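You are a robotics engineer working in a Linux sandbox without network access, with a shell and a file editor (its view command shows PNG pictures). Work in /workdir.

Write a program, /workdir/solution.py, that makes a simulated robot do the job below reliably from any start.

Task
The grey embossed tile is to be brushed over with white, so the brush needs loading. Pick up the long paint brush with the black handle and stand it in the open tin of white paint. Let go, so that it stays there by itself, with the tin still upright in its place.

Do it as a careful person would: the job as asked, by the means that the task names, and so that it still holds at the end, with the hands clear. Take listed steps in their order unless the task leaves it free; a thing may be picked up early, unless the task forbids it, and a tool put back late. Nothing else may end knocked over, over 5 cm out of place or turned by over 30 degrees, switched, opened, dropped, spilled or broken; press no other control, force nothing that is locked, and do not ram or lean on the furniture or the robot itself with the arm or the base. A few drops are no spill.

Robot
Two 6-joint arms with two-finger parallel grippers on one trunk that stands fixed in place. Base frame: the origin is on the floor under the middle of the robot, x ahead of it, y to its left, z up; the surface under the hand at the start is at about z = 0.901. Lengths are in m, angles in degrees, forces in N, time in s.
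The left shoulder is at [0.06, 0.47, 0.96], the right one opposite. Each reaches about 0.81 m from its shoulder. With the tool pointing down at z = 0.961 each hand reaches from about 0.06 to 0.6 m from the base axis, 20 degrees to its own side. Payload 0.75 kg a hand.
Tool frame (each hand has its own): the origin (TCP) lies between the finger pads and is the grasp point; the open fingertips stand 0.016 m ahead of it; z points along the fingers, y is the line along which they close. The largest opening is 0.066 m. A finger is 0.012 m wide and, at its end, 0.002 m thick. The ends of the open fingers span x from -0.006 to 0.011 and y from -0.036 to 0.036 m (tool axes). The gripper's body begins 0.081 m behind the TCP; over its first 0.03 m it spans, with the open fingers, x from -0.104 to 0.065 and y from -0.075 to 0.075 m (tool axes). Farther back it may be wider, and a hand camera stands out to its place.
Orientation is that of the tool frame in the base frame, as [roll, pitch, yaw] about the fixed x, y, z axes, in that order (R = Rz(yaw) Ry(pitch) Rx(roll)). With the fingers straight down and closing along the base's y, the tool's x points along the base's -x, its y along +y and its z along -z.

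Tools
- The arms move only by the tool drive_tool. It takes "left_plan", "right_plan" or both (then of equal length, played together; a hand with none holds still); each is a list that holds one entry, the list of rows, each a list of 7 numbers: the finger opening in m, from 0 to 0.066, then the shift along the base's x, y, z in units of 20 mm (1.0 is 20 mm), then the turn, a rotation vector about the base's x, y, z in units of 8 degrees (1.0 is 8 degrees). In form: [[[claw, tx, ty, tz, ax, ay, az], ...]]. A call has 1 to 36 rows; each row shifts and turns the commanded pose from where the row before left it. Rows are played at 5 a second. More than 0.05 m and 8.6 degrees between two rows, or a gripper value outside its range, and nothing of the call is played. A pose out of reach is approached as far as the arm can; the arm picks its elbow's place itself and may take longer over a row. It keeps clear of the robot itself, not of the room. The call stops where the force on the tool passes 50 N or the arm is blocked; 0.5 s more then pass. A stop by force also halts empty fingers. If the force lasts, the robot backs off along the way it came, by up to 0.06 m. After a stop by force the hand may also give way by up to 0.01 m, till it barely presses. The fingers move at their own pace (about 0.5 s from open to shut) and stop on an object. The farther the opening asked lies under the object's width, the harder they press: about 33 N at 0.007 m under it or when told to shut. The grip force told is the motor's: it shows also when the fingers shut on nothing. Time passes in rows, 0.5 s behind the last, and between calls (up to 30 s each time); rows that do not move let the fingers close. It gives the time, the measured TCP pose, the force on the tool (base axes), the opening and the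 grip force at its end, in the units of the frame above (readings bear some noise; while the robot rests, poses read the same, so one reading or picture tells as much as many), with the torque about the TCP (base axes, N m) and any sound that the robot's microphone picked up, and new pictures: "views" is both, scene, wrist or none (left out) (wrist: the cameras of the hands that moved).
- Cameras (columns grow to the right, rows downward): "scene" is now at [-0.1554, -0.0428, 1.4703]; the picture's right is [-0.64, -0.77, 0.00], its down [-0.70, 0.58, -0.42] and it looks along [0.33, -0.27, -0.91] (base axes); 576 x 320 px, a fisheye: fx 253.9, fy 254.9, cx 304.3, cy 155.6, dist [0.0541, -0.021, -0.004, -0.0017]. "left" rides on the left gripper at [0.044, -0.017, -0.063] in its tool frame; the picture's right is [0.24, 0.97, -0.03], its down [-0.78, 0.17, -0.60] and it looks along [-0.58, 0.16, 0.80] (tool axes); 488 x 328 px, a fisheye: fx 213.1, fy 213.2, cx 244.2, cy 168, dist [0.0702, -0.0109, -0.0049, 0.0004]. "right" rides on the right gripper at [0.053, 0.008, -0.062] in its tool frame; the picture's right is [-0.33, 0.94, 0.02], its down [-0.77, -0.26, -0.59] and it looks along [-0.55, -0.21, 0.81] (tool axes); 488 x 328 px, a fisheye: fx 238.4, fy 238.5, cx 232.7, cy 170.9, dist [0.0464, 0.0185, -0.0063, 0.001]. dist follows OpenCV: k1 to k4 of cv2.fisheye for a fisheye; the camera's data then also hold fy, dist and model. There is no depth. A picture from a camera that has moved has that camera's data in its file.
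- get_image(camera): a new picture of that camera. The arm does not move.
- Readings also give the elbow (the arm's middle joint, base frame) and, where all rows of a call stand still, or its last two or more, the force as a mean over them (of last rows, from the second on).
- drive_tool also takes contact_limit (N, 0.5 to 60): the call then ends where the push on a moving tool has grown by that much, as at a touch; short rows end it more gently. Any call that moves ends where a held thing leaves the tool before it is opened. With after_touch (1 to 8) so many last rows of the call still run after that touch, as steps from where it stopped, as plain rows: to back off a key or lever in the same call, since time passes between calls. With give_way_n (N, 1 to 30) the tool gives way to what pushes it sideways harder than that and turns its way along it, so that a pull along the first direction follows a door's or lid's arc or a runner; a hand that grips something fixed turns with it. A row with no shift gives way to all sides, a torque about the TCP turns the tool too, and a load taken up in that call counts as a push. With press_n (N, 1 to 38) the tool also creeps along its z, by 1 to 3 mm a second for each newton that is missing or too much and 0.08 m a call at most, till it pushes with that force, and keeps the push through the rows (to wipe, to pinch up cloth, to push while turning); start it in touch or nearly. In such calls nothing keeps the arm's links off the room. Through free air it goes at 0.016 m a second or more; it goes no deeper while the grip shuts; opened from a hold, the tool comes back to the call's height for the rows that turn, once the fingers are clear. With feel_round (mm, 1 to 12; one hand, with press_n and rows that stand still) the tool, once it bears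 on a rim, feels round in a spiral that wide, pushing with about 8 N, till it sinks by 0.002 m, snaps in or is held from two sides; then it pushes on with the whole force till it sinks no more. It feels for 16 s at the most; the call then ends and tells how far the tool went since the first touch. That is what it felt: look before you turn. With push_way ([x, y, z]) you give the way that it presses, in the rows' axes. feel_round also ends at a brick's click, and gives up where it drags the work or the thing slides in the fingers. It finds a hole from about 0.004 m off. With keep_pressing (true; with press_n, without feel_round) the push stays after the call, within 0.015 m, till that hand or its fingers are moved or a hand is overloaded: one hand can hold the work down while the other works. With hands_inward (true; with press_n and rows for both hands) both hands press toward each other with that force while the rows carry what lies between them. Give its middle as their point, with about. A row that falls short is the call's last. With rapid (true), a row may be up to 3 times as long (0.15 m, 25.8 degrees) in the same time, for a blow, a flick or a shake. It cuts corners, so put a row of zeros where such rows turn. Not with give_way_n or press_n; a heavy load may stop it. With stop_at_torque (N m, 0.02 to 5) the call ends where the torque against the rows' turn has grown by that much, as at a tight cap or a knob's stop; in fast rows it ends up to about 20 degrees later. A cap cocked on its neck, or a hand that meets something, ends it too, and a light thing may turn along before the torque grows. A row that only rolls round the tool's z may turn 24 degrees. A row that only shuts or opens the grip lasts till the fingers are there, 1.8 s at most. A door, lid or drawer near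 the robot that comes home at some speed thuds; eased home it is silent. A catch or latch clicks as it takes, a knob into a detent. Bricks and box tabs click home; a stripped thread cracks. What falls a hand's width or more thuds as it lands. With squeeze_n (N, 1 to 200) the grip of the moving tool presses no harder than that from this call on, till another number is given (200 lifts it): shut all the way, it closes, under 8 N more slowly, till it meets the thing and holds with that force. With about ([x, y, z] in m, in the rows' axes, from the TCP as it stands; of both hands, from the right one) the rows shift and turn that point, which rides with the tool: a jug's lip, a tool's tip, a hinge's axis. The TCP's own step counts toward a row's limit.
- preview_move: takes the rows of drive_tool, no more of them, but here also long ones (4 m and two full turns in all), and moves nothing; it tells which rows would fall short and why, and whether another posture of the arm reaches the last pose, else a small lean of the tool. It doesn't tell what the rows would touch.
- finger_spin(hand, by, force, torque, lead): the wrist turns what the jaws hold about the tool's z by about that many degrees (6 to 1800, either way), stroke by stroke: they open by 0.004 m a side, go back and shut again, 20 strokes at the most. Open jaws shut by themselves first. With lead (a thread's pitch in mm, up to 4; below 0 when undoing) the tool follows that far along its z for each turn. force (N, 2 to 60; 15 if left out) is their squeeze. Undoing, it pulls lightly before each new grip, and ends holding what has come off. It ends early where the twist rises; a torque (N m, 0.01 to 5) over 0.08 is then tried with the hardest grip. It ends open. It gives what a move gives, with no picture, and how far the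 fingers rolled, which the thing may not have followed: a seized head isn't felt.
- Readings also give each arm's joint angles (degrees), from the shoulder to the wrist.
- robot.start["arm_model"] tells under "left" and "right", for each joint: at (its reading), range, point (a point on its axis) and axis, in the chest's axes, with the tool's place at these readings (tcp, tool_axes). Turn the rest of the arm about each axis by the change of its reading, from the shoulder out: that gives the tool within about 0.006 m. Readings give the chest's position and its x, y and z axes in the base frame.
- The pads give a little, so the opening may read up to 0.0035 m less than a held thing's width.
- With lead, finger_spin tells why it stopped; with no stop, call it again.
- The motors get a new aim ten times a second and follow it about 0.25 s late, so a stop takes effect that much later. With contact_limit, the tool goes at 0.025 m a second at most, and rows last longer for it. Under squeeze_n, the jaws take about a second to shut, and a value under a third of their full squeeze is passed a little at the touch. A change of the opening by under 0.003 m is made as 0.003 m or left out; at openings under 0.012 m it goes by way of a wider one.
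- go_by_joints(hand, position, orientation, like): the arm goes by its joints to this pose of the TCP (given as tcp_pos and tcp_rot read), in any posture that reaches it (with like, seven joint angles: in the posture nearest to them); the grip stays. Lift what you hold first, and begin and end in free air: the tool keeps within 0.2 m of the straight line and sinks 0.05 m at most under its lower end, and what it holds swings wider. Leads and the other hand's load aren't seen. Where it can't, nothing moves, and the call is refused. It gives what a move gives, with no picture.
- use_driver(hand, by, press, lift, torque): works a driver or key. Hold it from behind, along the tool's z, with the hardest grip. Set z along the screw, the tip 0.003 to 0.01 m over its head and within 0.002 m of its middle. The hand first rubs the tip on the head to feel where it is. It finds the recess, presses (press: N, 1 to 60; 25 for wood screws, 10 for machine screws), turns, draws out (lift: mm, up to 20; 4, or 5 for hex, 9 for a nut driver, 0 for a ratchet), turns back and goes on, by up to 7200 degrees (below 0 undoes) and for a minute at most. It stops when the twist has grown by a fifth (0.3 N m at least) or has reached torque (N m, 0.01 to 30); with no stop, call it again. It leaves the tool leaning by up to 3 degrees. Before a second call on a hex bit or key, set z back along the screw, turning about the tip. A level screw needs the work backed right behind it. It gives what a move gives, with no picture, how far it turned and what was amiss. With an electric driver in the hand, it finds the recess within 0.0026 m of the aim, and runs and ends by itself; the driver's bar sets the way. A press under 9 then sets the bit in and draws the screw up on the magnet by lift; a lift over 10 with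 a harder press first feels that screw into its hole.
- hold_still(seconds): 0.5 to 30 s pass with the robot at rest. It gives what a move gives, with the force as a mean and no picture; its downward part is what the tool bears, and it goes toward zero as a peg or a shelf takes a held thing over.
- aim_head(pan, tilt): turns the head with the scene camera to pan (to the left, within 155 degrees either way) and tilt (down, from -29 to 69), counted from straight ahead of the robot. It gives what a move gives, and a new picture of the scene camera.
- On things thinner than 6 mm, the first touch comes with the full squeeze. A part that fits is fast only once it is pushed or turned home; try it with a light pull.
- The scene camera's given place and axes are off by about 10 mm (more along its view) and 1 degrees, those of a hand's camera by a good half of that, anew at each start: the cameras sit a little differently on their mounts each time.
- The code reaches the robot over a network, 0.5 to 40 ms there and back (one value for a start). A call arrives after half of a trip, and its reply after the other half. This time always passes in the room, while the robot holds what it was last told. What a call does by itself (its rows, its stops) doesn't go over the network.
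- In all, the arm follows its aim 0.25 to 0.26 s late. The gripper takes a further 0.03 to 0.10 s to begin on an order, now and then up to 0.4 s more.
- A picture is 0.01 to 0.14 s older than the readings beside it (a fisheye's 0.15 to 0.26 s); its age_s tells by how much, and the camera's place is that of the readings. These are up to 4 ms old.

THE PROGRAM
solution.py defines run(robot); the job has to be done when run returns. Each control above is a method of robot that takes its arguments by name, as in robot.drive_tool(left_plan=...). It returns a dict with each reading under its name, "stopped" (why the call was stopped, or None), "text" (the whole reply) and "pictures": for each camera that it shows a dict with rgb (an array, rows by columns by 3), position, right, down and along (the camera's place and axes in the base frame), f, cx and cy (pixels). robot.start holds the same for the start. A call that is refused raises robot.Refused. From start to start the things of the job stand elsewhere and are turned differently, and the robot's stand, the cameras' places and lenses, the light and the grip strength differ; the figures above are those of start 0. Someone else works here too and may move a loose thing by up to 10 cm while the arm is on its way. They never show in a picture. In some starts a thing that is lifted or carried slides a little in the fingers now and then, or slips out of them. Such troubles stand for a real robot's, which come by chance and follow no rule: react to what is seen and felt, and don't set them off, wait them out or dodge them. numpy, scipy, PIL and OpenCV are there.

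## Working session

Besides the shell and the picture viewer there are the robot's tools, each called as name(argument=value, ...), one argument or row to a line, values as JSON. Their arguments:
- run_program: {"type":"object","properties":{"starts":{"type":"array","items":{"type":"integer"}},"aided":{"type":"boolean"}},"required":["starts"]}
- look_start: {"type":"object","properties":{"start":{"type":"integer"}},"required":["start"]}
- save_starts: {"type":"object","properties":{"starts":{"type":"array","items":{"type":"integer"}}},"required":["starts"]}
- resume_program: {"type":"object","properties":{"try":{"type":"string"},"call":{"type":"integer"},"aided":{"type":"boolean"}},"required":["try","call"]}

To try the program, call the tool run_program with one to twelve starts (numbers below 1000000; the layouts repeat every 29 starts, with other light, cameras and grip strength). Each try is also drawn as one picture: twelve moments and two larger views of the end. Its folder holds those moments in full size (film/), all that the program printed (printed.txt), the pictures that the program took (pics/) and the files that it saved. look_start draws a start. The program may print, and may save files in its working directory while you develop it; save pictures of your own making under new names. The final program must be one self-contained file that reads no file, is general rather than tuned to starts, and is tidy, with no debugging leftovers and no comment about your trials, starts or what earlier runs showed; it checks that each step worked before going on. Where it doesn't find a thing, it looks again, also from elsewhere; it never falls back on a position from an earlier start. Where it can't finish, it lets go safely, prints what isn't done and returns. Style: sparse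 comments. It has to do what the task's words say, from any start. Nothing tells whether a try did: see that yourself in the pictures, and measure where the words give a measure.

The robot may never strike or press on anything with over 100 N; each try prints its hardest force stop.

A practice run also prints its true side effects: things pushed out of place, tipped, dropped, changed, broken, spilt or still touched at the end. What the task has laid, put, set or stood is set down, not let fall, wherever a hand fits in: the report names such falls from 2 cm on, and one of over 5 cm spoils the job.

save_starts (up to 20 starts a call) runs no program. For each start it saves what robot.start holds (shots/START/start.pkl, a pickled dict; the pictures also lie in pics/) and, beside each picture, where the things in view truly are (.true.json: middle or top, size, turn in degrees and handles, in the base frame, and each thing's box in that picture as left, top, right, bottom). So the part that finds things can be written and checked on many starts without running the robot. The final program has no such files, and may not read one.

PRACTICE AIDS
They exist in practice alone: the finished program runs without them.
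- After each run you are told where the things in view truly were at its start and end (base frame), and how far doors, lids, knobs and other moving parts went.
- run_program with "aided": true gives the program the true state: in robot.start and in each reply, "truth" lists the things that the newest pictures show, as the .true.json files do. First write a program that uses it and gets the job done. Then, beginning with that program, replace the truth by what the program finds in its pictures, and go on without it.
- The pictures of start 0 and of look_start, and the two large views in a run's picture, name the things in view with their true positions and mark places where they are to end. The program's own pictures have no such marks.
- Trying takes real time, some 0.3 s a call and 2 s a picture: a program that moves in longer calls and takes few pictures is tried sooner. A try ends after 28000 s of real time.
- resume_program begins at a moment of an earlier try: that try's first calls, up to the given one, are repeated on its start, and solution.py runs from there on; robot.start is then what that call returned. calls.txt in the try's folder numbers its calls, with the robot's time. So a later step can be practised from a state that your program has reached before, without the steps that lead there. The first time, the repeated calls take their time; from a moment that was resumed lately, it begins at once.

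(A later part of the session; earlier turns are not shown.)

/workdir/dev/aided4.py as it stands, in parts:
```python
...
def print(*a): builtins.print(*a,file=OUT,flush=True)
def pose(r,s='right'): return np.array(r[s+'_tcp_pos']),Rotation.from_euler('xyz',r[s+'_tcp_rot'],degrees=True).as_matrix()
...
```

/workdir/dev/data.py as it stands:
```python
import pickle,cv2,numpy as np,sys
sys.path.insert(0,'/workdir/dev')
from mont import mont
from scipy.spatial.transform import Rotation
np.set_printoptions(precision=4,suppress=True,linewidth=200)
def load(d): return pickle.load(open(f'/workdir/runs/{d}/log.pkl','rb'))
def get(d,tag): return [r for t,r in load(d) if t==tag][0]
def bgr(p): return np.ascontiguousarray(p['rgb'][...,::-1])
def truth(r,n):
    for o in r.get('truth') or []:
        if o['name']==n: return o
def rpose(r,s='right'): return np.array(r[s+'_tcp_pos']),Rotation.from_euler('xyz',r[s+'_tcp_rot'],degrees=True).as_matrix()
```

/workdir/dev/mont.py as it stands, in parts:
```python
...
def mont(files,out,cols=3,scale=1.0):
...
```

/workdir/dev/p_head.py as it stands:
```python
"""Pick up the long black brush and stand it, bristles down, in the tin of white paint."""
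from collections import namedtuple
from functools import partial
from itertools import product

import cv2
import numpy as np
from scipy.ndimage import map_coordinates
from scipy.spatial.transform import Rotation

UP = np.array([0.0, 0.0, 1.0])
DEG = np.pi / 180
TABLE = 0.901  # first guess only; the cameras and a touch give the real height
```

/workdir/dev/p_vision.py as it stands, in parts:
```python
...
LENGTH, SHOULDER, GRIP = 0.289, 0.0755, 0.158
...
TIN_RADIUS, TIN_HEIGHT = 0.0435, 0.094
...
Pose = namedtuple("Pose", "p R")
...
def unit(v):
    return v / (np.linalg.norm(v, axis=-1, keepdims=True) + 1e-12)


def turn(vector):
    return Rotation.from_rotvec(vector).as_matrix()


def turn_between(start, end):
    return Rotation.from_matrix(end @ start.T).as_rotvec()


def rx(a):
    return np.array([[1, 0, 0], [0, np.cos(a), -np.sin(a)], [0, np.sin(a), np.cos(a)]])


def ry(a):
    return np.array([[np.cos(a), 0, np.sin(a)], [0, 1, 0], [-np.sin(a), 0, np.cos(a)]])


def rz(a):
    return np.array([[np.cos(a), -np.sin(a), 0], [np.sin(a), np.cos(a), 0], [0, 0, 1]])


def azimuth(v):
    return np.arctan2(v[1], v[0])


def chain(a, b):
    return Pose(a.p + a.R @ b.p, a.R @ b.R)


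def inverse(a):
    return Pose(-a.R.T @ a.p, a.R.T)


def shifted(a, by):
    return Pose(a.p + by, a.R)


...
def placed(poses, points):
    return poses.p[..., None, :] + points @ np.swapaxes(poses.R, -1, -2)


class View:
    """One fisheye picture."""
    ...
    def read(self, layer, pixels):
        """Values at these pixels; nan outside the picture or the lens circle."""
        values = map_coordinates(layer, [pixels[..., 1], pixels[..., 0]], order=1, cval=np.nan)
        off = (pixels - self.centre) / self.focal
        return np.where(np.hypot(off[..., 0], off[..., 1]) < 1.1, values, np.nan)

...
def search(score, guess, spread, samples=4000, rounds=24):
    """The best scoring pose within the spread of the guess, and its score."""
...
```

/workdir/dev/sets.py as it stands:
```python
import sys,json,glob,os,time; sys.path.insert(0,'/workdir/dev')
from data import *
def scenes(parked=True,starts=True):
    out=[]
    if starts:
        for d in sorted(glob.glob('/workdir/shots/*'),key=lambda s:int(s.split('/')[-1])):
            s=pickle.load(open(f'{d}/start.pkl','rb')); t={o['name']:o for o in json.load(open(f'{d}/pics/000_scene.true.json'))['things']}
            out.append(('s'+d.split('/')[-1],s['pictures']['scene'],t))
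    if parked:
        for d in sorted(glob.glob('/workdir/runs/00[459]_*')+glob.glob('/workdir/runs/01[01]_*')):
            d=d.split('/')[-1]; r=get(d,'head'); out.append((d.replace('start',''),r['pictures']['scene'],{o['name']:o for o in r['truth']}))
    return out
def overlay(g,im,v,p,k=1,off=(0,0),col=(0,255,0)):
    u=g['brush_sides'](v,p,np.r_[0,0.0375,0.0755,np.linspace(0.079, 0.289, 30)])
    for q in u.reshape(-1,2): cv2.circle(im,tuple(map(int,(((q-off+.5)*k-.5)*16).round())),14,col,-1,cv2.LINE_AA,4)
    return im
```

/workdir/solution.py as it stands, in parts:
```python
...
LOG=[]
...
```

```bash
cd /workdir && sed -n '/^def main/,$p' dev/aided4.py | sed -n '8,60p'; cut -c1-260 runs/008_start16/out.txt | grep -v brush | head -24; python3 - <<'E'
import json,numpy as np
print(json.load(open('/workdir/shots/27/pics/000_scene.true.json'))['things'][:3])
E
```

```text
    def grasp():
        b=truth(a.r,'long black brush')
        y=np.radians(b['yaw']); d=np.array([np.cos(y),np.sin(y),0])
        g=np.array(b['centre'])-0.01*d; g[2]=n['foot_top_z'][0]+0.02
        return g,y
    g,y=grasp()
    a.joint(*clamp(g+0.12*UP,tool(y,0)),'high')
    a.line(*clamp(g+0.05*UP,tool(y,0)),'above')
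    a.play([pose(a.r)]*5,'x',views='wrist')
    for deg in (23,0,23,12,23,0):
        g,y=grasp(); R=tool(y,np.radians(deg)); a.claw=0.044
        a.fine(*clamp(g+0.025*UP,R,0.6),'near2',views='none')
        touch(a); z=a.r['right_tcp_pos'][2]-g[2]+0.02; f0=a.r['right_ft_force']
        a.claw=0; a.play([pose(a.r)]*4,'shut'); w=a.r['right_gripper_width']; f=a.r['right_ft_force']; p=pose(a.r)[0]
        a.line(*clamp(p+0.12*UP,R),'lift',step=0.015); st=a.r['stopped']
        a.play([pose(a.r)]*15,'hold',views='wrist')
        print('RESULT',deg,round(z*1000,1),f0,f,w,a.r['right_gripper_width'],truth(a.r,'long black brush')['tilt'],st,a.r['stopped'])
        a.fine(*clamp(p+0.008*UP,R),'put',views='none')
        a.claw=0.05; a.play([pose(a.r)]*3,'open')
        a.line(*clamp(p+0.06*UP,R),'up',views='wrist')
high 33 t 11.2 z 1.0284 err [-5.6 -0.4 -2.6] [0.3 1.5 0. ] F [-19.8, -15.1, -8.0] w 0.066 0.1 [38.5, 38.6, 0.0, 37.7, 1.3, 104.7, -73.2] 
above 5 t 12.7 z 0.9659 err [1.  0.3 4.9] [ 0.4 -0.3  0.3] F [2.1, 1.7, 5.5] w 0.066 0.0 [38.6, 44.0, 0.0, 40.0, 0.1, 95.5, -73.7] 
x 5 t 14.3 z 0.9659 err [0. 0. 0.] [0. 0. 0.] F [0.9, 1.4, 5.3] w 0.066 0.1 [38.6, 44.0, 0.0, 40.0, 0.1, 95.5, -73.7] 
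near2. 5 t 15.8 z 0.9135 err [ -0.2  -0.9 -22.5] [-1.5  1.5 -0.3] F [23.0, 14.4, 0.8] w 0.0439 0.1 [30.7, 41.3, 0.0, 57.9, 22.5, 79.9, -84.4] 
near2. 4 t 17.2 z 0.9341 err [ 0.2  0.7 -1.9] [-0.1  0.7 -0.2] F [7.0, 5.3, -5.3] w 0.0439 0.0 [30.6, 39.6, 0.0, 57.2, 23.3, 80.9, -84.4] 
near2 2 t 18.1 z 0.9384 err [1.4 1.3 2.4] [ 0.4 -0.2 -0.3] F [23.2, 13.7, 2.3] w 0.0439 0.0 [30.6, 39.1, 0.0, 57.4, 23.2, 80.3, -84.6] 
down 2 t 19.1 z 0.9366 err [0.3 0.  1.2] [ 0.  -0.1  0.1] F [21.9, 13.1, 1.7] w 0.0439 0.0 [30.6, 39.1, 0.0, 57.7, 23.2, 79.9, -84.9] 
down 2 t 20.0 z 0.9327 err [-0.6 -0.7 -0.9] [-0.1 -0.   0. ] F [19.3, 11.7, 0.6] w 0.0439 0.0 [30.6, 39.1, 0.0, 58.4, 23.2, 79.3, -85.1] 
down 2 t 21.0 z 0.93 err [0.  0.1 0.3] [ 0.  -0.1  0.1] F [21.5, 13.2, 1.7] w 0.0439 0.0 [30.6, 39.1, 0.0, 58.9, 23.2, 78.7, -85.4] 
down 2 t 21.9 z 0.9261 err [-0.8 -0.8 -0.9] [-0.1  0.  -0.1] F [21.5, 12.3, 0.2] w 0.0439 0.0 [30.6, 39.1, 0.0, 59.7, 23.2, 78.2, -85.6] 
down 2 t 22.9 z 0.9259 err [0.3 0.1 2.8] [ 0.  -0.1  0.1] F [14.1, 7.9, -0.6] w 0.0439 0.1 [30.6, 39.1, 0.0, 59.7, 23.2, 78.0, -85.7] 
down 2 t 23.8 z 0.9258 err [0.8 0.5 2.9] [ 0.1 -0.2 -0.1] F [9.6, 5.9, 0.2] w 0.0439 0.1 [30.6, 39.1, 0.0, 59.7, 23.2, 77.8, -85.7] 
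down 2 t 24.8 z 0.9227 err [ 0.4  0.1 -0.1] [ 0.1 -0.3 -0. ] F [17.5, 10.0, 2.1] w 0.0439 0.0 [30.6, 39.1, 0.0, 60.3, 23.3, 77.0, -86.0] 
down 2 t 25.7 z 0.9202 err [-0.3 -0.4  0.5] [0. 0. 0.] F [16.9, 9.5, 1.4] w 0.0439 0.1 [30.6, 39.1, 0.0, 60.8, 23.3, 76.5, -86.3] 
down 2 t 26.6 z 0.9172 err [-0.7 -0.4  0. ] [-0.   0.1  0. ] F [17.1, 10.1, 0.9] w 0.0439 0.0 [30.6, 39.1, 0.0, 61.4, 23.4, 76.1, -86.5] 
down 2 t 27.6 z 0.9154 err [0.2 0.2 1.2] [ 0.1 -0.3 -0. ] F [14.3, 8.7, 0.9] w 0.0439 0.2 [30.6, 39.1, 0.0, 61.8, 23.4, 75.5, -86.7] 
down 2 t 28.6 z 0.9136 err [-0.5 -0.4  1.2] [-0.  -0.   0.3] F [12.4, 6.4, 2.8] w 0.0439 0.2 [30.6, 39.1, 0.0, 62.1, 23.4, 75.4, -87.2] 
down 2 t 29.6 z 0.9136 err [0.1 0.  3. ] [ 0.2 -0.1  0. ] F [18.4, 10.5, 7.0] w 0.0442 0.9 [30.5, 39.0, 0.0, 62.3, 23.5, 75.1, -87.3] 
down 2 t 30.5 z 0.9137 err [0.  0.  3.1] [ 0.2 -0.1 -0.1] F [17.1, 8.8, 8.0] w 0.0444 1.0 [30.5, 38.8, 0.0, 62.6, 23.6, 74.8, -87.4] 
down 2 t 31.5 z 0.9137 err [0.1 0.  3. ] [ 0.2 -0.1  0. ] F [15.1, 8.0, 10.7] w 0.0444 1.7 [30.5, 38.7, 0.0, 62.9, 23.7, 74.5, -87.6] 
TOUCH 1.8/1.7 3.9/0.6 2.7/1.7 3.9/0.2 0.2/-0.6 0.1/0.2 3.1/2.1 2.5/1.4 3.0/0.9 1.8/0.9 1.8/2.8 0.0/7.0 -0.1/8.0 0.0/10.7
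touch 2 t 32.4 z 0.9157 err [-0.6 -0.7 -6.1] [-0.2  0.2  0.2] F [-11.8, -6.2, -4.3] w 0.0439 0.1 [30.5, 38.7, 0.0, 62.5, 23.6, 75.2, -87.5] 
shut 4 t 34.0 z 0.9158 err [0.5 0.2 0.1] [ 0.1 -0.2  0. ] F [7.4, 3.7, 1.7] w 0.0099 32.6 [30.5, 38.7, 0.0, 62.5, 23.6, 75.0, -87.6] 
lift 10 t 36.5 z 1.0417 err [ 1.5 -0.2  5.9] [ 0.3 -0.9  0. ] F [-24.5, -14.6, -11.6] w 0.0097 33.1 [30.4, 40.4, 0.0, 34.9, 22.8, 99.4, -77.0] 
[{'name': 'long black brush', 'centre': [0.462, -0.254, 0.904], 'size': [0.289, 0.039, 0.015], 'yaw': 67.0, 'tilt': 3, 'foot_top_z': [0.896, 0.913], 'box': [252, 240, 346, 251]}, {'name': 'white paint tin', 'centre': [0.579, -0.011, 0.944], 'size': [0.087, 0.087, 0.094], 'yaw': -96.0, 'tilt': 0, 'foot_top_z': [0.897, 0.991], 'box': [197, 209, 230, 251]}, {'name': 'two-tier stand', 'centre': [1.265, -0.173, 1.047], 'size': [0.242, 0.242, 0.3], 'yaw': -104.0, 'tilt': 0, 'foot_top_z': [0.897, 1.197], 'box': [208, 95, 255, 155]}]
```

```bash
cd /workdir && cat > dev/p_arm.py <<'E'


class Arm:
    """One arm: its latest readings, its kinematics and its ways of moving."""

    UPPER, FORE, HAND, CRANK = 0.3059, 0.3, 0.2, 11.27 * DEG

    def __init__(self, robot, side):
        self.robot, self.side, self.opening = robot, side, OPEN
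        model = robot.start["arm_model"][side]
        self.shoulder = np.add(robot.start["chest position"], model["point"][1])
        self.low, self.high = np.delete(np.radians(model["range"]), 2, axis=0).T + np.c_[[3, -3]] * DEG
        self.note(robot.start)
        view = View(robot.start["pictures"][side])
        self.camera = chain(inverse(self.pose), Pose(view.position, view.axes.T))

    def note(self, reply):
        angles = Rotation.from_euler("xyz", reply[self.side + "_tcp_rot"], degrees=True)
        self.pose = Pose(np.array(reply[self.side + "_tcp_pos"]), angles.as_matrix())
        self.support = reply[self.side + "_ft_force"][2]
        self.width = reply[self.side + "_gripper_width"]
        self.stopped = reply["stopped"]

    def look(self):
        return View(self.robot.get_image(camera=self.side)["pictures"][self.side])

    def wrist(self, pose):
        return pose.p - self.HAND * pose.R[:, 2] - self.shoulder

    def pose_at(self, q):
        upper, fore = rz(q[0]) @ ry(q[1] + self.CRANK), rz(q[0]) @ ry(q[1] + q[2])
        R = fore @ rz(q[3]) @ ry(q[4]) @ rz(q[5])
        return Pose(self.shoulder + (self.UPPER * upper + self.FORE * fore + self.HAND * R)[:, 2], R)

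    def joints_for(self, pose):
        wrist = self.wrist(pose)
        bend = np.arccos(np.clip((wrist @ wrist - self.UPPER**2 - self.FORE**2) / (2 * self.UPPER * self.FORE), -1, 1))
        lean = np.arccos(unit(wrist)[2]) - np.arctan2(self.FORE * np.sin(bend), self.UPPER + self.FORE * np.cos(bend))
        W = (rz(azimuth(wrist)) @ ry(lean + bend)).T @ pose.R
        return np.array([azimuth(wrist), lean - self.CRANK, bend + self.CRANK,
                         azimuth(W[:, 2]), np.arccos(np.clip(W[2, 2], -1, 1)), np.arctan2(W[2, 1], -W[2, 0])])

    def reaches(self, pose, stretch=STRETCH):
        if np.linalg.norm(self.wrist(pose)) > stretch:
            return False
        q = self.joints_for(pose)
        return bool(np.all((self.low < q) & (q < self.high)))

    def drawn_in(self, pose, stretch=STRETCH):
        """The pose, moved level toward the shoulder until it is within reach."""
        wrist = self.wrist(pose)
        excess = np.hypot(*wrist[:2]) - np.sqrt(stretch**2 - wrist[2]**2)
        return shifted(pose, -max(excess, 0) * unit(wrist * [1, 1, 0]))

    def play(self, poses):
        """Drive through the poses. Rows count from the measured pose, so a repeat takes out the sag."""
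        rows = [[self.opening, *((b.p - a.p) / 0.02).tolist(), *(turn_between(a.R, b.R) / (8 * DEG)).tolist()]
                for a, b in zip([self.pose] + poses, poses + poses[-1:])]
        for first in range(0, len(rows), 36):
            self.note(self.robot.drive_tool(**{self.side + "_plan": [rows[first:first + 36]]}))
            if self.stopped:
                raise Setback(self.stopped)

    def glide(self, goal, step=0.02):
        start, spin = self.pose, turn_between(self.pose.R, goal.R)
        count = int(max(np.linalg.norm(goal.p - start.p) / step, np.linalg.norm(spin) / (5 * DEG))) + 1
        self.play([Pose(start.p + k * (goal.p - start.p), turn(k * spin) @ start.R) for k in np.arange(1, count + 1) / count])

    def settle(self, goal, step=0.01, within=0.004):
        for _ in range(4):
            self.glide(goal, step)
            if np.linalg.norm(goal.p - self.pose.p) < within or self.support > 20:
                break

    def swing(self, goal, like=None):
        """Go by the joints; with like, the last joint ends on the same side of its stop as in that pose."""
        start, end = self.joints_for(self.pose), self.joints_for(goal)
        start[5] += 2 * np.pi * np.round((self.roll - start[5]) / (2 * np.pi))
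        if like:
            end[5] += 2 * np.pi * np.round((self.joints_for(like)[5] - end[5]) / (2 * np.pi))
        path = [self.pose_at(q) for q in np.linspace(start, np.clip(end, self.low, self.high), 300)]
        effort = np.cumsum([max(np.linalg.norm(b.p - a.p) / 0.03, np.linalg.norm(turn_between(a.R, b.R)) / (6.8 * DEG))
                            for a, b in zip(path[:1] + path, path)])
        self.play([path[k] for k in np.flatnonzero(np.diff(effort // 1)) + 1] + path[-1:])

    def set_opening(self, opening):
        self.opening = opening
        self.play([self.pose] * 3)
E
python3 - <<'E'
s=open('/workdir/dev/p_arm.py').read()
s=s.replace('''        self.support = reply''','''        self.roll = self.mirror * reply[self.side + "_joint angles"][6] * DEG
        self.support = reply''').replace('''        model = robot.start["arm_model"][side]
''','''        self.mirror = 1 if side == "right" else -1
        model = robot.start["arm_model"][side]
''')
open('/workdir/dev/p_arm.py','w').write(s)
h=open('/workdir/dev/p_head.py').read()
if 'OPEN' not in h: h=h.rstrip('\n')+'''
OPEN, AJAR = 0.066, 0.046
STRETCH = 0.59  # from shoulder to wrist; a straighter arm moves badly
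'''
open('/workdir/dev/p_head.py','w').write(h)
E
cat > /tmp/path.py <<'E'
import sys; sys.path.insert(0,'dev')
from sets import *
exec(open('dev/p_head.py').read()+open('dev/p_vision.py').read()+open('dev/p_arm.py').read())
class Rb: pass
def pointing(az,pitch,roll=0): return rz(az)@rx(roll)@ry(np.pi-pitch)
al=25*DEG
for i in range(29):
    rb=Rb(); rb.start=s=pickle.load(open(f'shots/{i}/start.pkl','rb')); T={}
    for c in ('left','right','scene'): T.update({o['name']:o for o in json.load(open(f'shots/{i}/pics/000_{c}.true.json'))['things']})
    a=Arm(rb,'right'); l=Arm(rb,'left')
    assert abs(l.roll-l.joints_for(l.pose)[5])<.05 and abs(a.roll-a.joints_for(a.pose)[5])<.05
    b=T['long black brush']; tin=np.array(T['white paint tin']['centre'])+0.047*UP; y=b['yaw']*DEG
    B=Pose(np.array(b['centre'])-rz(y)[:,0]*0.0135,rz(y)); G=Pose(B.p+0.01*UP,pointing(y,al)); held=chain(inverse(G),B)
    a.pose=a.drawn_in(shifted(G,0.22*UP),0.57); a.roll=a.joints_for(a.pose)[5]
    az=max(azimuth(tin-a.shoulder)+20*DEG,60*DEG); R=pointing(az,(23+90)*DEG-al)@rz(np.pi); h=rz(az)[:,0]
    def at(tip): return Pose(tip-R@(held.p+held.R[:,0]*GRIP),R)
    P=[]; a.play=P.extend; H=at(tin+0.07*UP-0.07*h); a.swing(H)
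    pts=np.concatenate([placed(chain(p,held),np.c_[np.linspace(-.131,.158,6),np.zeros((6,2))]) for p in P]); body=np.concatenate([placed(p,np.array([[-.104,0,-.1],[.065,0,-.1],[0,.075,-.1],[0,-.075,-.1]])) for p in P])
    def clear(o,pts): return np.maximum(np.linalg.norm(pts[:,:2]-o['centre'][:2],axis=1)-min(o['size'][:2])/2,pts[:,2]-o['foot_top_z'][1]).min()
    c=sorted((round(clear(o,np.r_[pts,body]),3),n) for n,o in T.items() if n!='long black brush' and 'foot_top_z' in o and max(o['size'])<0.4)
    print(i,'az',round(az/DEG),len(P),'q7',round(a.roll/DEG),'end',(a.joints_for(H)/DEG).round()[3:],'str',np.linalg.norm(a.wrist(at(tin+0.03*UP))).round(3),'g',np.linalg.norm(a.wrist(G)).round(3),'minz',pts[:,2].min().round(2),'tcp x',min(p.p[0] for p in P).round(2),'z',max(p.p[2] for p in P).round(2),[(float(x),n[:12]) for x,n in c[:2]])
E
python3 /tmp/path.py
```

```text
0 az 61 34 q7 -107 end [98. 39. 79.] str 0.471 g 0.428 minz 1.06 tcp x 0.41 z 1.21 [(0.07, 'white paint '), (0.464, 'two-tier sta')]
1 az 60 32 q7 -81 end [94. 48. 81.] str 0.455 g 0.364 minz 1.07 tcp x 0.35 z 1.21 [(0.07, 'white paint '), (0.571, 'two-tier sta')]
2 az 61 22 q7 143 end [99. 38. 78.] str 0.481 g 0.484 minz 0.97 tcp x 0.33 z 1.2 [(0.061, 'white paint '), (0.437, 'two-tier sta')]
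3 az 61 28 q7 -52 end [97. 38. 80.] str 0.488 g 0.312 minz 1.06 tcp x 0.37 z 1.21 [(0.07, 'white paint '), (0.143, 'lid')]
4 az 61 30 q7 -58 end [100.  42.  75.] str 0.423 g 0.3 minz 1.05 tcp x 0.31 z 1.2 [(0.07, 'white paint '), (0.376, 'wooden plaqu')]
5 az 64 30 q7 -60 end [100.  40.  76.] str 0.456 g 0.341 minz 1.06 tcp x 0.32 z 1.2 [(0.07, 'white paint '), (0.169, 'lid')]
6 az 65 20 q7 88 end [96. 36. 81.] str 0.519 g 0.436 minz 0.98 tcp x 0.4 z 1.2 [(0.051, 'white paint '), (0.175, 'lid')]
7 az 67 20 q7 89 end [92. 35. 86.] str 0.551 g 0.5 minz 0.98 tcp x 0.41 z 1.2 [(0.051, 'white paint '), (0.45, 'two-tier sta')]
8 az 63 21 q7 144 end [96. 37. 82.] str 0.516 g 0.601 minz 0.96 tcp x 0.35 z 1.2 [(0.061, 'white paint '), (0.547, 'pillar candl')]
9 az 61 26 q7 -19 end [95. 38. 83.] str 0.499 g 0.359 minz 1.07 tcp x 0.42 z 1.21 [(0.069, 'white paint '), (0.358, 'wooden plaqu')]
10 az 64 34 q7 -88 end [97. 37. 80.] str 0.513 g 0.589 minz 1.05 tcp x 0.36 z 1.2 [(0.07, 'white paint '), (0.202, 'glue stick')]
11 az 63 29 q7 -64 end [96. 37. 81.] str 0.501 g 0.461 minz 1.06 tcp x 0.5 z 1.21 [(0.07, 'white paint '), (0.379, 'wooden plaqu')]
12 az 66 34 q7 -100 end [97. 37. 80.] str 0.51 g 0.435 minz 1.06 tcp x 0.38 z 1.2 [(0.07, 'white paint '), (0.106, 'furniture po')]
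13 az 66 29 q7 -44 end [94. 36. 84.] str 0.525 g 0.47 minz 1.06 tcp x 0.4 z 1.21 [(0.07, 'white paint '), (0.288, 'wooden plaqu')]
14 az 60 34 q7 -105 end [97. 43. 78.] str 0.454 g 0.394 minz 1.06 tcp x 0.38 z 1.21 [(0.07, 'white paint '), (0.429, 'two-tier sta')]
15 az 60 31 q7 -86 end [96. 38. 81.] str 0.497 g 0.444 minz 1.07 tcp x 0.47 z 1.21 [(0.07, 'white paint '), (0.368, 'two-tier sta')]
16 az 63 33 q7 -76 end [ 78.  34. 103.] str 0.612 g 0.548 minz 1.05 tcp x 0.42 z 1.2 [(0.069, 'white paint '), (0.137, 'lid')]
17 az 65 31 q7 -65 end [97. 37. 80.] str 0.499 g 0.513 minz 1.06 tcp x 0.39 z 1.21 [(0.07, 'white paint '), (0.083, 'lid')]
18 az 64 34 q7 -83 end [97. 37. 80.] str 0.515 g 0.539 minz 1.06 tcp x 0.34 z 1.2 [(0.07, 'white paint '), (0.443, 'two-tier sta')]
19 az 60 21 q7 100 end [97. 41. 79.] str 0.482 g 0.465 minz 0.97 tcp x 0.37 z 1.2 [(0.049, 'white paint '), (0.576, 'two-tier sta')]
20 az 65 20 q7 98 end [93. 36. 85.] str 0.523 g 0.452 minz 0.98 tcp x 0.37 z 1.21 [(0.049, 'white paint '), (0.408, 'wooden plaqu')]
21 az 62 21 q7 140 end [96. 38. 81.] str 0.481 g 0.463 minz 0.98 tcp x 0.34 z 1.21 [(0.057, 'white paint '), (0.515, 'two-tier sta')]
22 az 62 21 q7 147 end [97. 39. 80.] str 0.473 g 0.488 minz 0.98 tcp x 0.36 z 1.21 [(0.059, 'white paint '), (0.168, 'glue bottle')]
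23 az 60 23 q7 30 end [98. 41. 78.] str 0.458 g 0.313 minz 1.05 tcp x 0.35 z 1.21 [(0.052, 'white paint '), (0.175, 'glue stick')]
24 az 61 34 q7 -100 end [94. 37. 84.] str 0.514 g 0.494 minz 1.07 tcp x 0.44 z 1.22 [(0.07, 'white paint '), (0.556, 'two-tier sta')]
25 az 60 31 q7 -63 end [95. 47. 80.] str 0.448 g 0.488 minz 1.07 tcp x 0.43 z 1.21 [(0.07, 'white paint '), (0.487, 'pillar candl')]
26 az 60 21 q7 128 end [97. 44. 79.] str 0.454 g 0.6 minz 0.97 tcp x 0.37 z 1.21 [(0.053, 'white paint '), (0.622, 'pillar candl')]
27 az 61 28 q7 -47 end [97. 38. 79.] str 0.495 g 0.408 minz 1.06 tcp x 0.46 z 1.2 [(0.07, 'white paint '), (0.533, 'two-tier sta')]
28 az 66 20 q7 89 end [97. 39. 79.] str 0.479 g 0.368 minz 0.98 tcp x 0.35 z 1.21 [(0.051, 'white paint '), (0.17, 'glue bottle')]
```

```bash
cd /workdir && cat > dev/p_task.py <<'E'


def pointing(heading, pitch, roll=0.0):
    """Tool axes with the fingers raised by pitch from straight down toward the heading."""
    return rz(heading) @ rx(roll) @ ry(np.pi - pitch)


def camera_up(heading, pitch):
    return pointing(heading, pitch) @ rz(np.pi)


def tip_of(brush):
    return brush.p + GRIP * brush.R[:, 0]


class Job:
    def __init__(self, robot):
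        self.robot = robot
        self.hand, self.helper = Arm(robot, "right"), Arm(robot, "left")
        self.tin = None
        self.bed = None
        self.rng = np.random.default_rng(0)

    def head_view(self, pan, tilt):
        return View(self.robot.aim_head(pan=pan, tilt=tilt)["pictures"]["scene"])

    def park(self, arm):
        arm.opening = OPEN
        arm.swing(Pose(arm.shoulder + [0.22, 0, 0.26], pointing(0, 0)))

    def find(self, spot, least):
        for aim in HEAD_AIMS:
            fit = spot(self.head_view(*aim))[0]
            if fit.score > least:
                return fit.pose
        return None

    def post_helper(self):
        """Put the free hand's camera beside the tin, looking across the head camera's line of sight."""
        arm = self.helper
        for heading in (-80, -70, -60, -50, -40):
            R = camera_up(heading * DEG, 82 * DEG)
            sight = R @ unit(FINGERTIP - arm.camera.p)
            pose = Pose(self.tin.p + 0.09 * UP - 0.35 * sight - R @ arm.camera.p, R)
            if arm.reaches(pose, 0.57):
                break
        arm.swing(arm.drawn_in(pose))

    def plan_grasp(self, brush, tin):
        """The tool pose nearest to the preferred grasp that is in reach and clear of the tin."""
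        options = product((0, -0.012, 0.012, -0.03, 0.025, -0.055), (25, 20, 10, 0, -15, -30), (0, 7, -7, 14, -14, 24, -24, 34, -34), (0, 8, -8))
        for along, pitch, roll, yaw in sorted(options, key=lambda o: (o[0] / 0.012)**2 + ((o[1] - 25) / 5)**2 + (o[2] / 9)**2 + (o[3] / 5)**2):
            grasp = Pose(brush.p + along * brush.R[:, 0] + 0.008 * UP, pointing(azimuth(brush.R[:, 0]) + yaw * DEG, pitch * DEG, roll * DEG))
            hull = placed(grasp, HAND_HULL) - tin.p
            gap = np.maximum(np.hypot(hull[:, 0], hull[:, 1]) - TIN_RADIUS, hull[:, 2]).min()
            if gap > 0.015 and self.hand.reaches(grasp, 0.578):
                log("grasp", along, pitch, roll, yaw, gap)
                return grasp
        raise Setback("the brush is out of reach")

    def close_look(self, guess, spread, least):
        fit = search(partial(outline_score, self.hand.look()), guess, spread)
        log("look", guess.R.T @ (fit.pose.p - guess.p) * 1000, turn_between(guess.R, fit.pose.R) / DEG, fit.score)
        if fit.score < least:
            raise Setback("the brush is not where it was seen")
        return Pose(fit.pose.p, rz(azimuth(fit.pose.R[:, 0])))

    def touch_table(self):
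        """Sink in small steps until the hand stalls against a rising force; friction alone shows only one of the two."""
        hand, stalls = self.hand, 0
        for _ in range(30):
            height = hand.pose.p[2]
            hand.play([shifted(hand.pose, -0.003 * UP)])
            stalls = stalls + 1 if height - hand.pose.p[2] < 0.0006 else 0
            log("  down", round(hand.pose.p[2], 4), round((height - hand.pose.p[2]) * 1000, 1), hand.support)
            if hand.support > (7 if stalls else 20) or stalls > 8:
                return
        raise Setback("no table under the fingers")

    def pick_up(self, seen):
        """Grip the handle and lift. Gives the brush's pose in the tool frame."""
        hand = self.hand
        grasp = self.plan_grasp(seen, self.tin)
        above = hand.drawn_in(Pose(seen.p + 0.11 * UP, pointing(azimuth(seen.R[:, 0]), 0)), 0.58)
        hand.swing(hand.drawn_in(shifted(above, 0.17 * UP), 0.57), like=grasp)
        hand.swing(above, like=grasp)
        brush = self.close_look(seen, [0.05, 0.05, 0.015, 0, 5 * DEG, 12 * DEG], 0.5)
        tin = shifted(self.tin, np.clip(brush.p - seen.p, -0.02, 0.02))
        hand.swing(hand.drawn_in(shifted(self.plan_grasp(brush, tin), 0.05 * UP)))
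        brush = self.close_look(brush, [0.012, 0.02, 0.01, 0, 5 * DEG, 7 * DEG], 0.36)
        grasp = self.plan_grasp(brush, tin)
        hand.opening = AJAR
        hand.settle(shifted(grasp, 0.022 * UP))
        self.touch_table()
        hand.set_opening(0.0)
        log("shut", hand.width, hand.support, grasp.R.T @ (hand.pose.p - grasp.p) * 1000)
        if not 0.008 < hand.width < 0.02:
            raise Setback("the fingers missed the handle")
        hand.glide(hand.drawn_in(shifted(hand.pose, 0.07 * UP), 0.6), 0.012)
        return chain(inverse(grasp), brush)

    def raise_hand(self):
        hand = self.hand
        for height, stretch in ((0.15, 0.595), (0.28, 0.56)):
            if hand.pose.p[2] < TABLE + height:
                hand.glide(hand.drawn_in(Pose(np.r_[hand.pose.p[:2], TABLE + height], hand.pose.R), stretch))

    def steer(self, brush, tip):
        """Bring the bristle tip to this point, leaning as little as the reach allows. Gives the brush's expected pose."""
        hand = self.hand
        before, heading = hand.pose, self.heading
        across = np.cross(heading, UP)
        lean = np.arctan2(brush.R[:, 0] @ heading, -brush.R[2, 0])
        for wanted in np.arange(24, 37, 2) * DEG:
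            spin = turn(across * (wanted - lean))
            goal = Pose(before.p + tip - GRIP * spin @ brush.R[:, 0] - brush.p, spin @ before.R)
            if hand.reaches(goal, 0.585):
                break
        hand.settle(hand.drawn_in(goal, 0.6), 0.008)
        return Pose(brush.p + hand.pose.p - before.p, hand.pose.R @ before.R.T @ brush.R)

    def stand_in_tin(self, held):
        hand, mouth = self.hand, self.tin.p
        bearing = max(azimuth(mouth - hand.shoulder) + 20 * DEG, 60 * DEG)
        self.heading = heading = rz(bearing)[:, 0]
        R = camera_up(bearing, 89 * DEG)
        hand.swing(hand.drawn_in(Pose(mouth + 0.07 * UP - 0.05 * heading - R @ tip_of(held), R), 0.575))
        brush = self.watch(chain(hand.pose, held))
        for height in (0.035, 0.02, -0.015):
            brush = self.watch(self.steer(brush, mouth + height * UP - 0.005 * heading))
        for depth in (0.05, 0.087):
            brush = self.watch(self.steer(brush, mouth - depth * UP + (0.3 * depth - 0.006) * heading))
        hand.set_opening(0.025)
        hand.set_opening(OPEN)
        hand.glide(shifted(hand.pose, 0.035 * UP - 0.08 * heading), 0.008)
        hand.glide(shifted(hand.pose, 0.06 * UP - 0.1 * heading), 0.012)

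    def attempt(self):
        self.park(self.hand)
        seen = self.find(spot_brush, 0.6)
        held = self.pick_up(seen)
        self.raise_hand()
        self.stand_in_tin(held)


def run(robot):
    job = Job(robot)
    job.park(job.helper)
    job.park(job.hand)
    job.tin = job.find(spot_tin, 0.5)
    job.post_helper()
    job.helper.look()
    for _ in range(6):
        try:
            job.attempt()
            break
        except Setback as setback:
            log("SETBACK", setback)
            job.hand.set_opening(AJAR)
            job.raise_hand()
    job.helper.look()
    job.head_view(*HEAD_AIMS[0])
E
cat >> dev/p_head.py <<'E'
FINGERTIP = np.array([0.0, 0.0, 0.016])
HAND_HULL = np.array([[k * x, side * (0.026 + 0.049 * k), 0.016 - 0.097 * k] for k in (0, 0.33, 0.67, 1)
                      for x in ((-0.104, -0.06, -0.02, 0.02, 0.065) if k == 1 else (-0.02, 0.02)) for side in (-1, -0.5, 0, 0.5, 1)])
HEAD_AIMS = [(-10, 45), (-30, 55), (15, 55), (-10, 68)]


class Setback(Exception):
    """A step did not work."""

E
cat > dev/w_log.py <<'E'


import pickle, time, traceback
np.set_printoptions(precision=3, suppress=True, linewidth=200)
OUT = open("out.txt", "w"); LOG = []
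def log(*a):
    print(*[round(x, 3) if isinstance(x, float) else x.round(1) if isinstance(x, np.ndarray) and abs(x).max() > 1.5 else x for x in a], file=OUT, flush=True)
class Spy:
    def __init__(s, robot): s.r = robot; s.start = robot.start; s.Refused = robot.Refused; s.true = {}; s.last = robot.start
    def __getattr__(s, name):
        def call(**kw):
            r = getattr(s.r, name)(**kw)
            tag = "/".join(f.name for f in traceback.extract_stack()[:-1] if f.name in vars(Job) and f.name != "attempt")
            LOG.append((tag, r))
            if "right_tcp_pos" in r: s.last = r
            for o in r.get("truth") or []: s.true[o["name"]] = o
            if r.get("stopped"): log("STOP", len(LOG), tag, r["stopped"])
            return r
        return call
_run = run
def run(robot):
    spy = Spy(robot)
    try: _run(spy)
    finally:
        log("END", spy.last["time"], len(LOG)); pickle.dump(LOG, open("log.pkl", "wb"))
E
cat > dev/w_truth.py <<'E'
def watch(self, guess):
    self.helper.look(); self.robot.get_image(camera="scene")
    b, n = self.robot.true["long black brush"], self.robot.true["white paint tin"]
    y, l = b["yaw"] * DEG, (b["tilt"] - 90) * DEG
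    d = np.array([np.cos(y) * np.sin(l), np.sin(y) * np.sin(l), -np.cos(l)])
    p = b["centre"] - 0.0135 * d + self.tin.p - (n["centre"] + 0.047 * UP)
    R = turn(np.cross(guess.R[:, 0], d)) @ guess.R
    LOG.append(("fit", dict(guess=tuple(guess), true=(p, R), tin=tuple(self.tin))))
    log("watch", (p - guess.p) * 1000, b["yaw"], b["tilt"], "tip", (p + GRIP * d - self.tin.p) * 1000, self.hand.width)
    if self.hand.width < 0.004: raise Setback("lost")
    return Pose(p, R)
Job.watch = watch
E
cat dev/p_head.py dev/p_vision.py dev/p_arm.py dev/p_task.py dev/w_log.py dev/w_truth.py > solution.py; cd /tmp && python3 /workdir/solution.py && echo ok
```

```text
ok
```

run_program(
  starts=[27,2,16],
  aided=true,
)

```text
start 27: the program ran to its end; ended at 70 s after 59 calls; force stops 0; side effects: none; picture: runs/009_start27/film.png
truly, at the start (base frame, m): long black brush middle [0.462, -0.254, 0.904], turned 67.0 degrees; white paint tin middle [0.579, -0.011, 0.944], turned -96.0 degrees; two-tier stand middle [1.265, -0.173, 1.047], turned -104.0 degrees
truly, at the end (base frame, m): long black brush middle [0.553, -0.058, 1.02], turned 61.0 degrees; white paint tin middle [0.579, -0.011, 0.944], turned -96.0 degrees; two-tier stand middle [1.265, -0.173, 1.047], turned -104.0 degrees; glue stick middle [0.67, -0.142, 0.945], turned 58.0 degrees; embossed tin tile middle [0.695, -0.344, 0.908], turned -99.0 degrees; kitchen roll middle [0.756, -0.044, 1.012], turned -142.0 degrees; wooden plaque middle [0.659, 0.411, 0.906], turned -156.0 degrees; white paint lid middle [0.744, 0.111, 0.899], turned -96.0 degrees

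start 2: the program ran to its end; ended at 98 s after 78 calls; force stops 0; side effects: none; picture: runs/009_start2/film.png
truly, at the start (base frame, m): long black brush middle [0.337, -0.205, 0.901], turned -100.0 degrees; white paint tin middle [0.575, -0.027, 0.941], turned -87.0 degrees; two-tier stand middle [1.094, -0.161, 1.044], turned -102.0 degrees; pillar candle middle [0.568, 0.525, 0.957], turned -86.0 degrees
truly, at the end (base frame, m): long black brush middle [0.548, -0.072, 1.017], turned 59.0 degrees; white paint tin middle [0.575, -0.027, 0.941], turned -87.0 degrees; two-tier stand middle [1.094, -0.161, 1.044], turned -102.0 degrees; embossed tin tile middle [0.753, -0.32, 0.905], turned -92.0 degrees; glue stick middle [0.739, -0.039, 0.942], turned -156.0 degrees; wooden plaque middle [0.652, 0.332, 0.903], turned -126.0 degrees; white paint lid middle [0.718, 0.121, 0.896], turned -87.0 degrees; pillar candle middle [0.568, 0.525, 0.957], turned -86.0 degrees; glue bottle middle [0.842, -0.075, 0.981], turned -28.0 degrees

start 16: the program ran to its end; ended at 70 s after 52 calls; force stops 0; side effects: none; picture: runs/009_start16/film.png
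truly, at the start (base frame, m): long black brush middle [0.486, -0.117, 0.899], turned 112.0 degrees; white paint tin middle [0.667, 0.087, 0.938], turned -97.0 degrees; two-tier stand middle [1.299, -0.068, 1.041], turned 27.0 degrees; lid middle [0.535, -0.438, 1.064], turned 42.0 degrees; spray can middle [0.535, -0.438, 0.98], turned 42.0 degrees
truly, at the end (base frame, m): long black brush middle [0.642, 0.041, 1.013], turned 61.0 degrees; white paint tin middle [0.667, 0.086, 0.938], turned -97.0 degrees; two-tier stand middle [1.299, -0.068, 1.041], turned 27.0 degrees; lid middle [0.535, -0.438, 1.064], turned 42.0 degrees; embossed tin tile middle [0.786, -0.237, 0.902], turned -35.0 degrees; spray can middle [0.535, -0.438, 0.98], turned 42.0 degrees; lid middle [0.883, 0.085, 1.017], turned -114.0 degrees; wooden plaque middle [0.759, 0.435, 0.9], turned -68.0 degrees; stoneware jar middle [0.883, 0.085, 0.952], turned -114.0 degrees; white paint lid middle [0.833, 0.208, 0.893], turned -97.0 degrees
```

```bash
cd /workdir && cat > dev/show.py <<'E'
import sys,glob
for pre in sys.argv[1:]:
  for f in sorted(glob.glob(f'/workdir/runs/{pre}/out.txt')):
    print('==',f.split('/')[-2]); d=[]
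    for l in open(f):
        if l.startswith('  down'): w=l.split(); d.append(f'{w[2]}/{float(w[3]):.0f}'); z=w[1]; continue
        if d: print('  down',len(d),*d[-9:],'z',z); d=[]
        print(' '.join(l.split())[:200])
E
python3 dev/show.py '009*'; cat > /tmp/a.py <<'E'
import sys; sys.path.insert(0,'dev')
from sets import *
ims=[]
for d in ['009_start27','009_start2','009_start16']:
    L=load(d)
    le=[r['pictures']['left'] for t,r in L if 'left' in (r.get('pictures') or {})]
    sc=[r['pictures']['scene'] for t,r in L if 'scene' in (r.get('pictures') or {})]
    ims+=[bgr(le[k]) for k in (-7,-5,-2,-1)]+[cv2.resize(bgr(sc[k])[10:174,150:394],None,fx=2,fy=2,interpolation=cv2.INTER_CUBIC) for k in (-7,-5,-2,-1)]
mont(ims,'/tmp/m.png',4,1)
E
python3 /tmp/a.py
```

```text
== 009_start16
grasp 0 25 0 0 0.151
look [-9. -0.5 -2.1] [ 0.4 0.2 -1.6] 0.694
grasp 0 25 0 0 0.15
look [ 6.1 -4.5 -6.1] [3. 1.1 1.3] 0.676
grasp 0 25 0 0 0.144
  down 8 3.8/4 5.7/4 2.1/6 2.8/5 0.5/6 4.3/4 1.3/9 0.0/14 z 0.914
shut 0.013 9.4 [-1.3 0.5 -4.1]
watch [-5.9 15.3 4.5] 57.0 109 tip [-49.4 -53.5 72.4] 0.013
watch [-1.483 1.2 0.127] 59.0 120 tip [-2.8 -3.1 35.9] 0.013
watch [-0.2 -0.3 -0.4] 59.0 120 tip [-3.8 -3.1 20.9] 0.013
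watch [ 1.8 1.7 -5.7] 57.0 113 tip [ -3.2 -9.6 -23. ] 0.013
watch [-2. 1.7 -0.5] 59.0 118 tip [ -0.1 11.1 -51.6] 0.013
watch [-0.911 0.687 -0.028] 60.0 120 tip [ 6.1 20.6 -89.1] 0.013
END 69.7 58
== 009_start2
grasp 0 25 0 0 0.125
look [ 5.2 -2.4 1. ] [ 2.1 -0.3 -6.7] 0.817
grasp 0 25 0 0 0.122
look [ 1.4 3.8 -2.1] [ 1.8 -0.4 -0.3] 0.801
grasp 0 25 0 0 0.12
  down 9 1.4/6 2.2/6 4.7/4 1.8/7 4.2/6 1.9/6 3.8/5 2.5/6 0.5/10 z 0.913
shut 0.0 10.2 [ 1.2 -1.3 2.4]
SETBACK the fingers missed the handle
grasp 0 25 0 0 0.11
look [ 8.1 -3.4 -5.6] [ 2.6 -0.3 -6. ] 0.807
grasp 0 25 0 0 0.114
look [-1.9 5.7 3.5] [ 1.6 -0.4 -0.6] 0.788
grasp 0 25 0 0 0.112
  down 11 2.5/4 1.9/6 3.1/6 2.9/6 2.8/6 3.3/7 2.7/6 1.6/10 0.1/19 z 0.913
shut 0.013 14.5 [ 4.8 -3.5 0.2]
watch [ 7.8 10.2 -6.1] 55.0 112 tip [-14. -41.7 53. ] 0.013
watch [-0.349 0.67 -0.99 ] 56.0 113 tip [-4.4 -6.2 32. ] 0.013
watch [-0.621 0.421 0.206] 56.0 114 tip [-4.1 -3.3 21. ] 0.013
watch [-1.02 0.247 -0.7 ] 57.0 114 tip [ -5. -2.7 -17. ] 0.013
watch [-0.219 0.749 -0.6 ] 58.0 114 tip [ 3.1 9.8 -51. ] 0.013
watch [-1.085 0.083 -0.306] 58.0 113 tip [ 7.9 14.9 -88. ] 0.013
END 97.6 84
== 009_start27
grasp 0 25 0 0 0.178
look [ 5.4 -22.3 13.4] [-4.6 2. -2.1] 0.671
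grasp 0 25 0 0 0.177
look [-11.8 -8.5 -3.6] [ 0.904 -0.445 -1.487] 0.592
grasp 0 25 0 0 0.189
  down 16 1.9/6 1.4/7 3.5/6 3.7/7 2.0/6 1.7/6 3.4/7 3.2/8 0.5/12 z 0.92
shut 0.012 10.7 [3.9 1.5 5.7]
watch [-19.3 16.8 -13.9] 55.0 110 tip [-37.7 -38.5 51.2] 0.012
watch [0.6 1.8 2.3] 58.0 114 tip [-2.9 -1.2 37. ] 0.012
watch [-1.2 -0.6 1.5] 58.0 114 tip [-2.9 -5.2 20. ] 0.012
watch [0.186 0.318 0.402] 58.0 115 tip [ -1.6 -3.2 -13. ] 0.012
watch [-0.305 -0.768 1.298] 59.0 114 tip [ 3.3 5.4 -50. ] 0.012
watch [0.3 0.7 0.2] 59.0 114 tip [ 8.3 18.4 -89. ] 0.012
END 69.5 65
```

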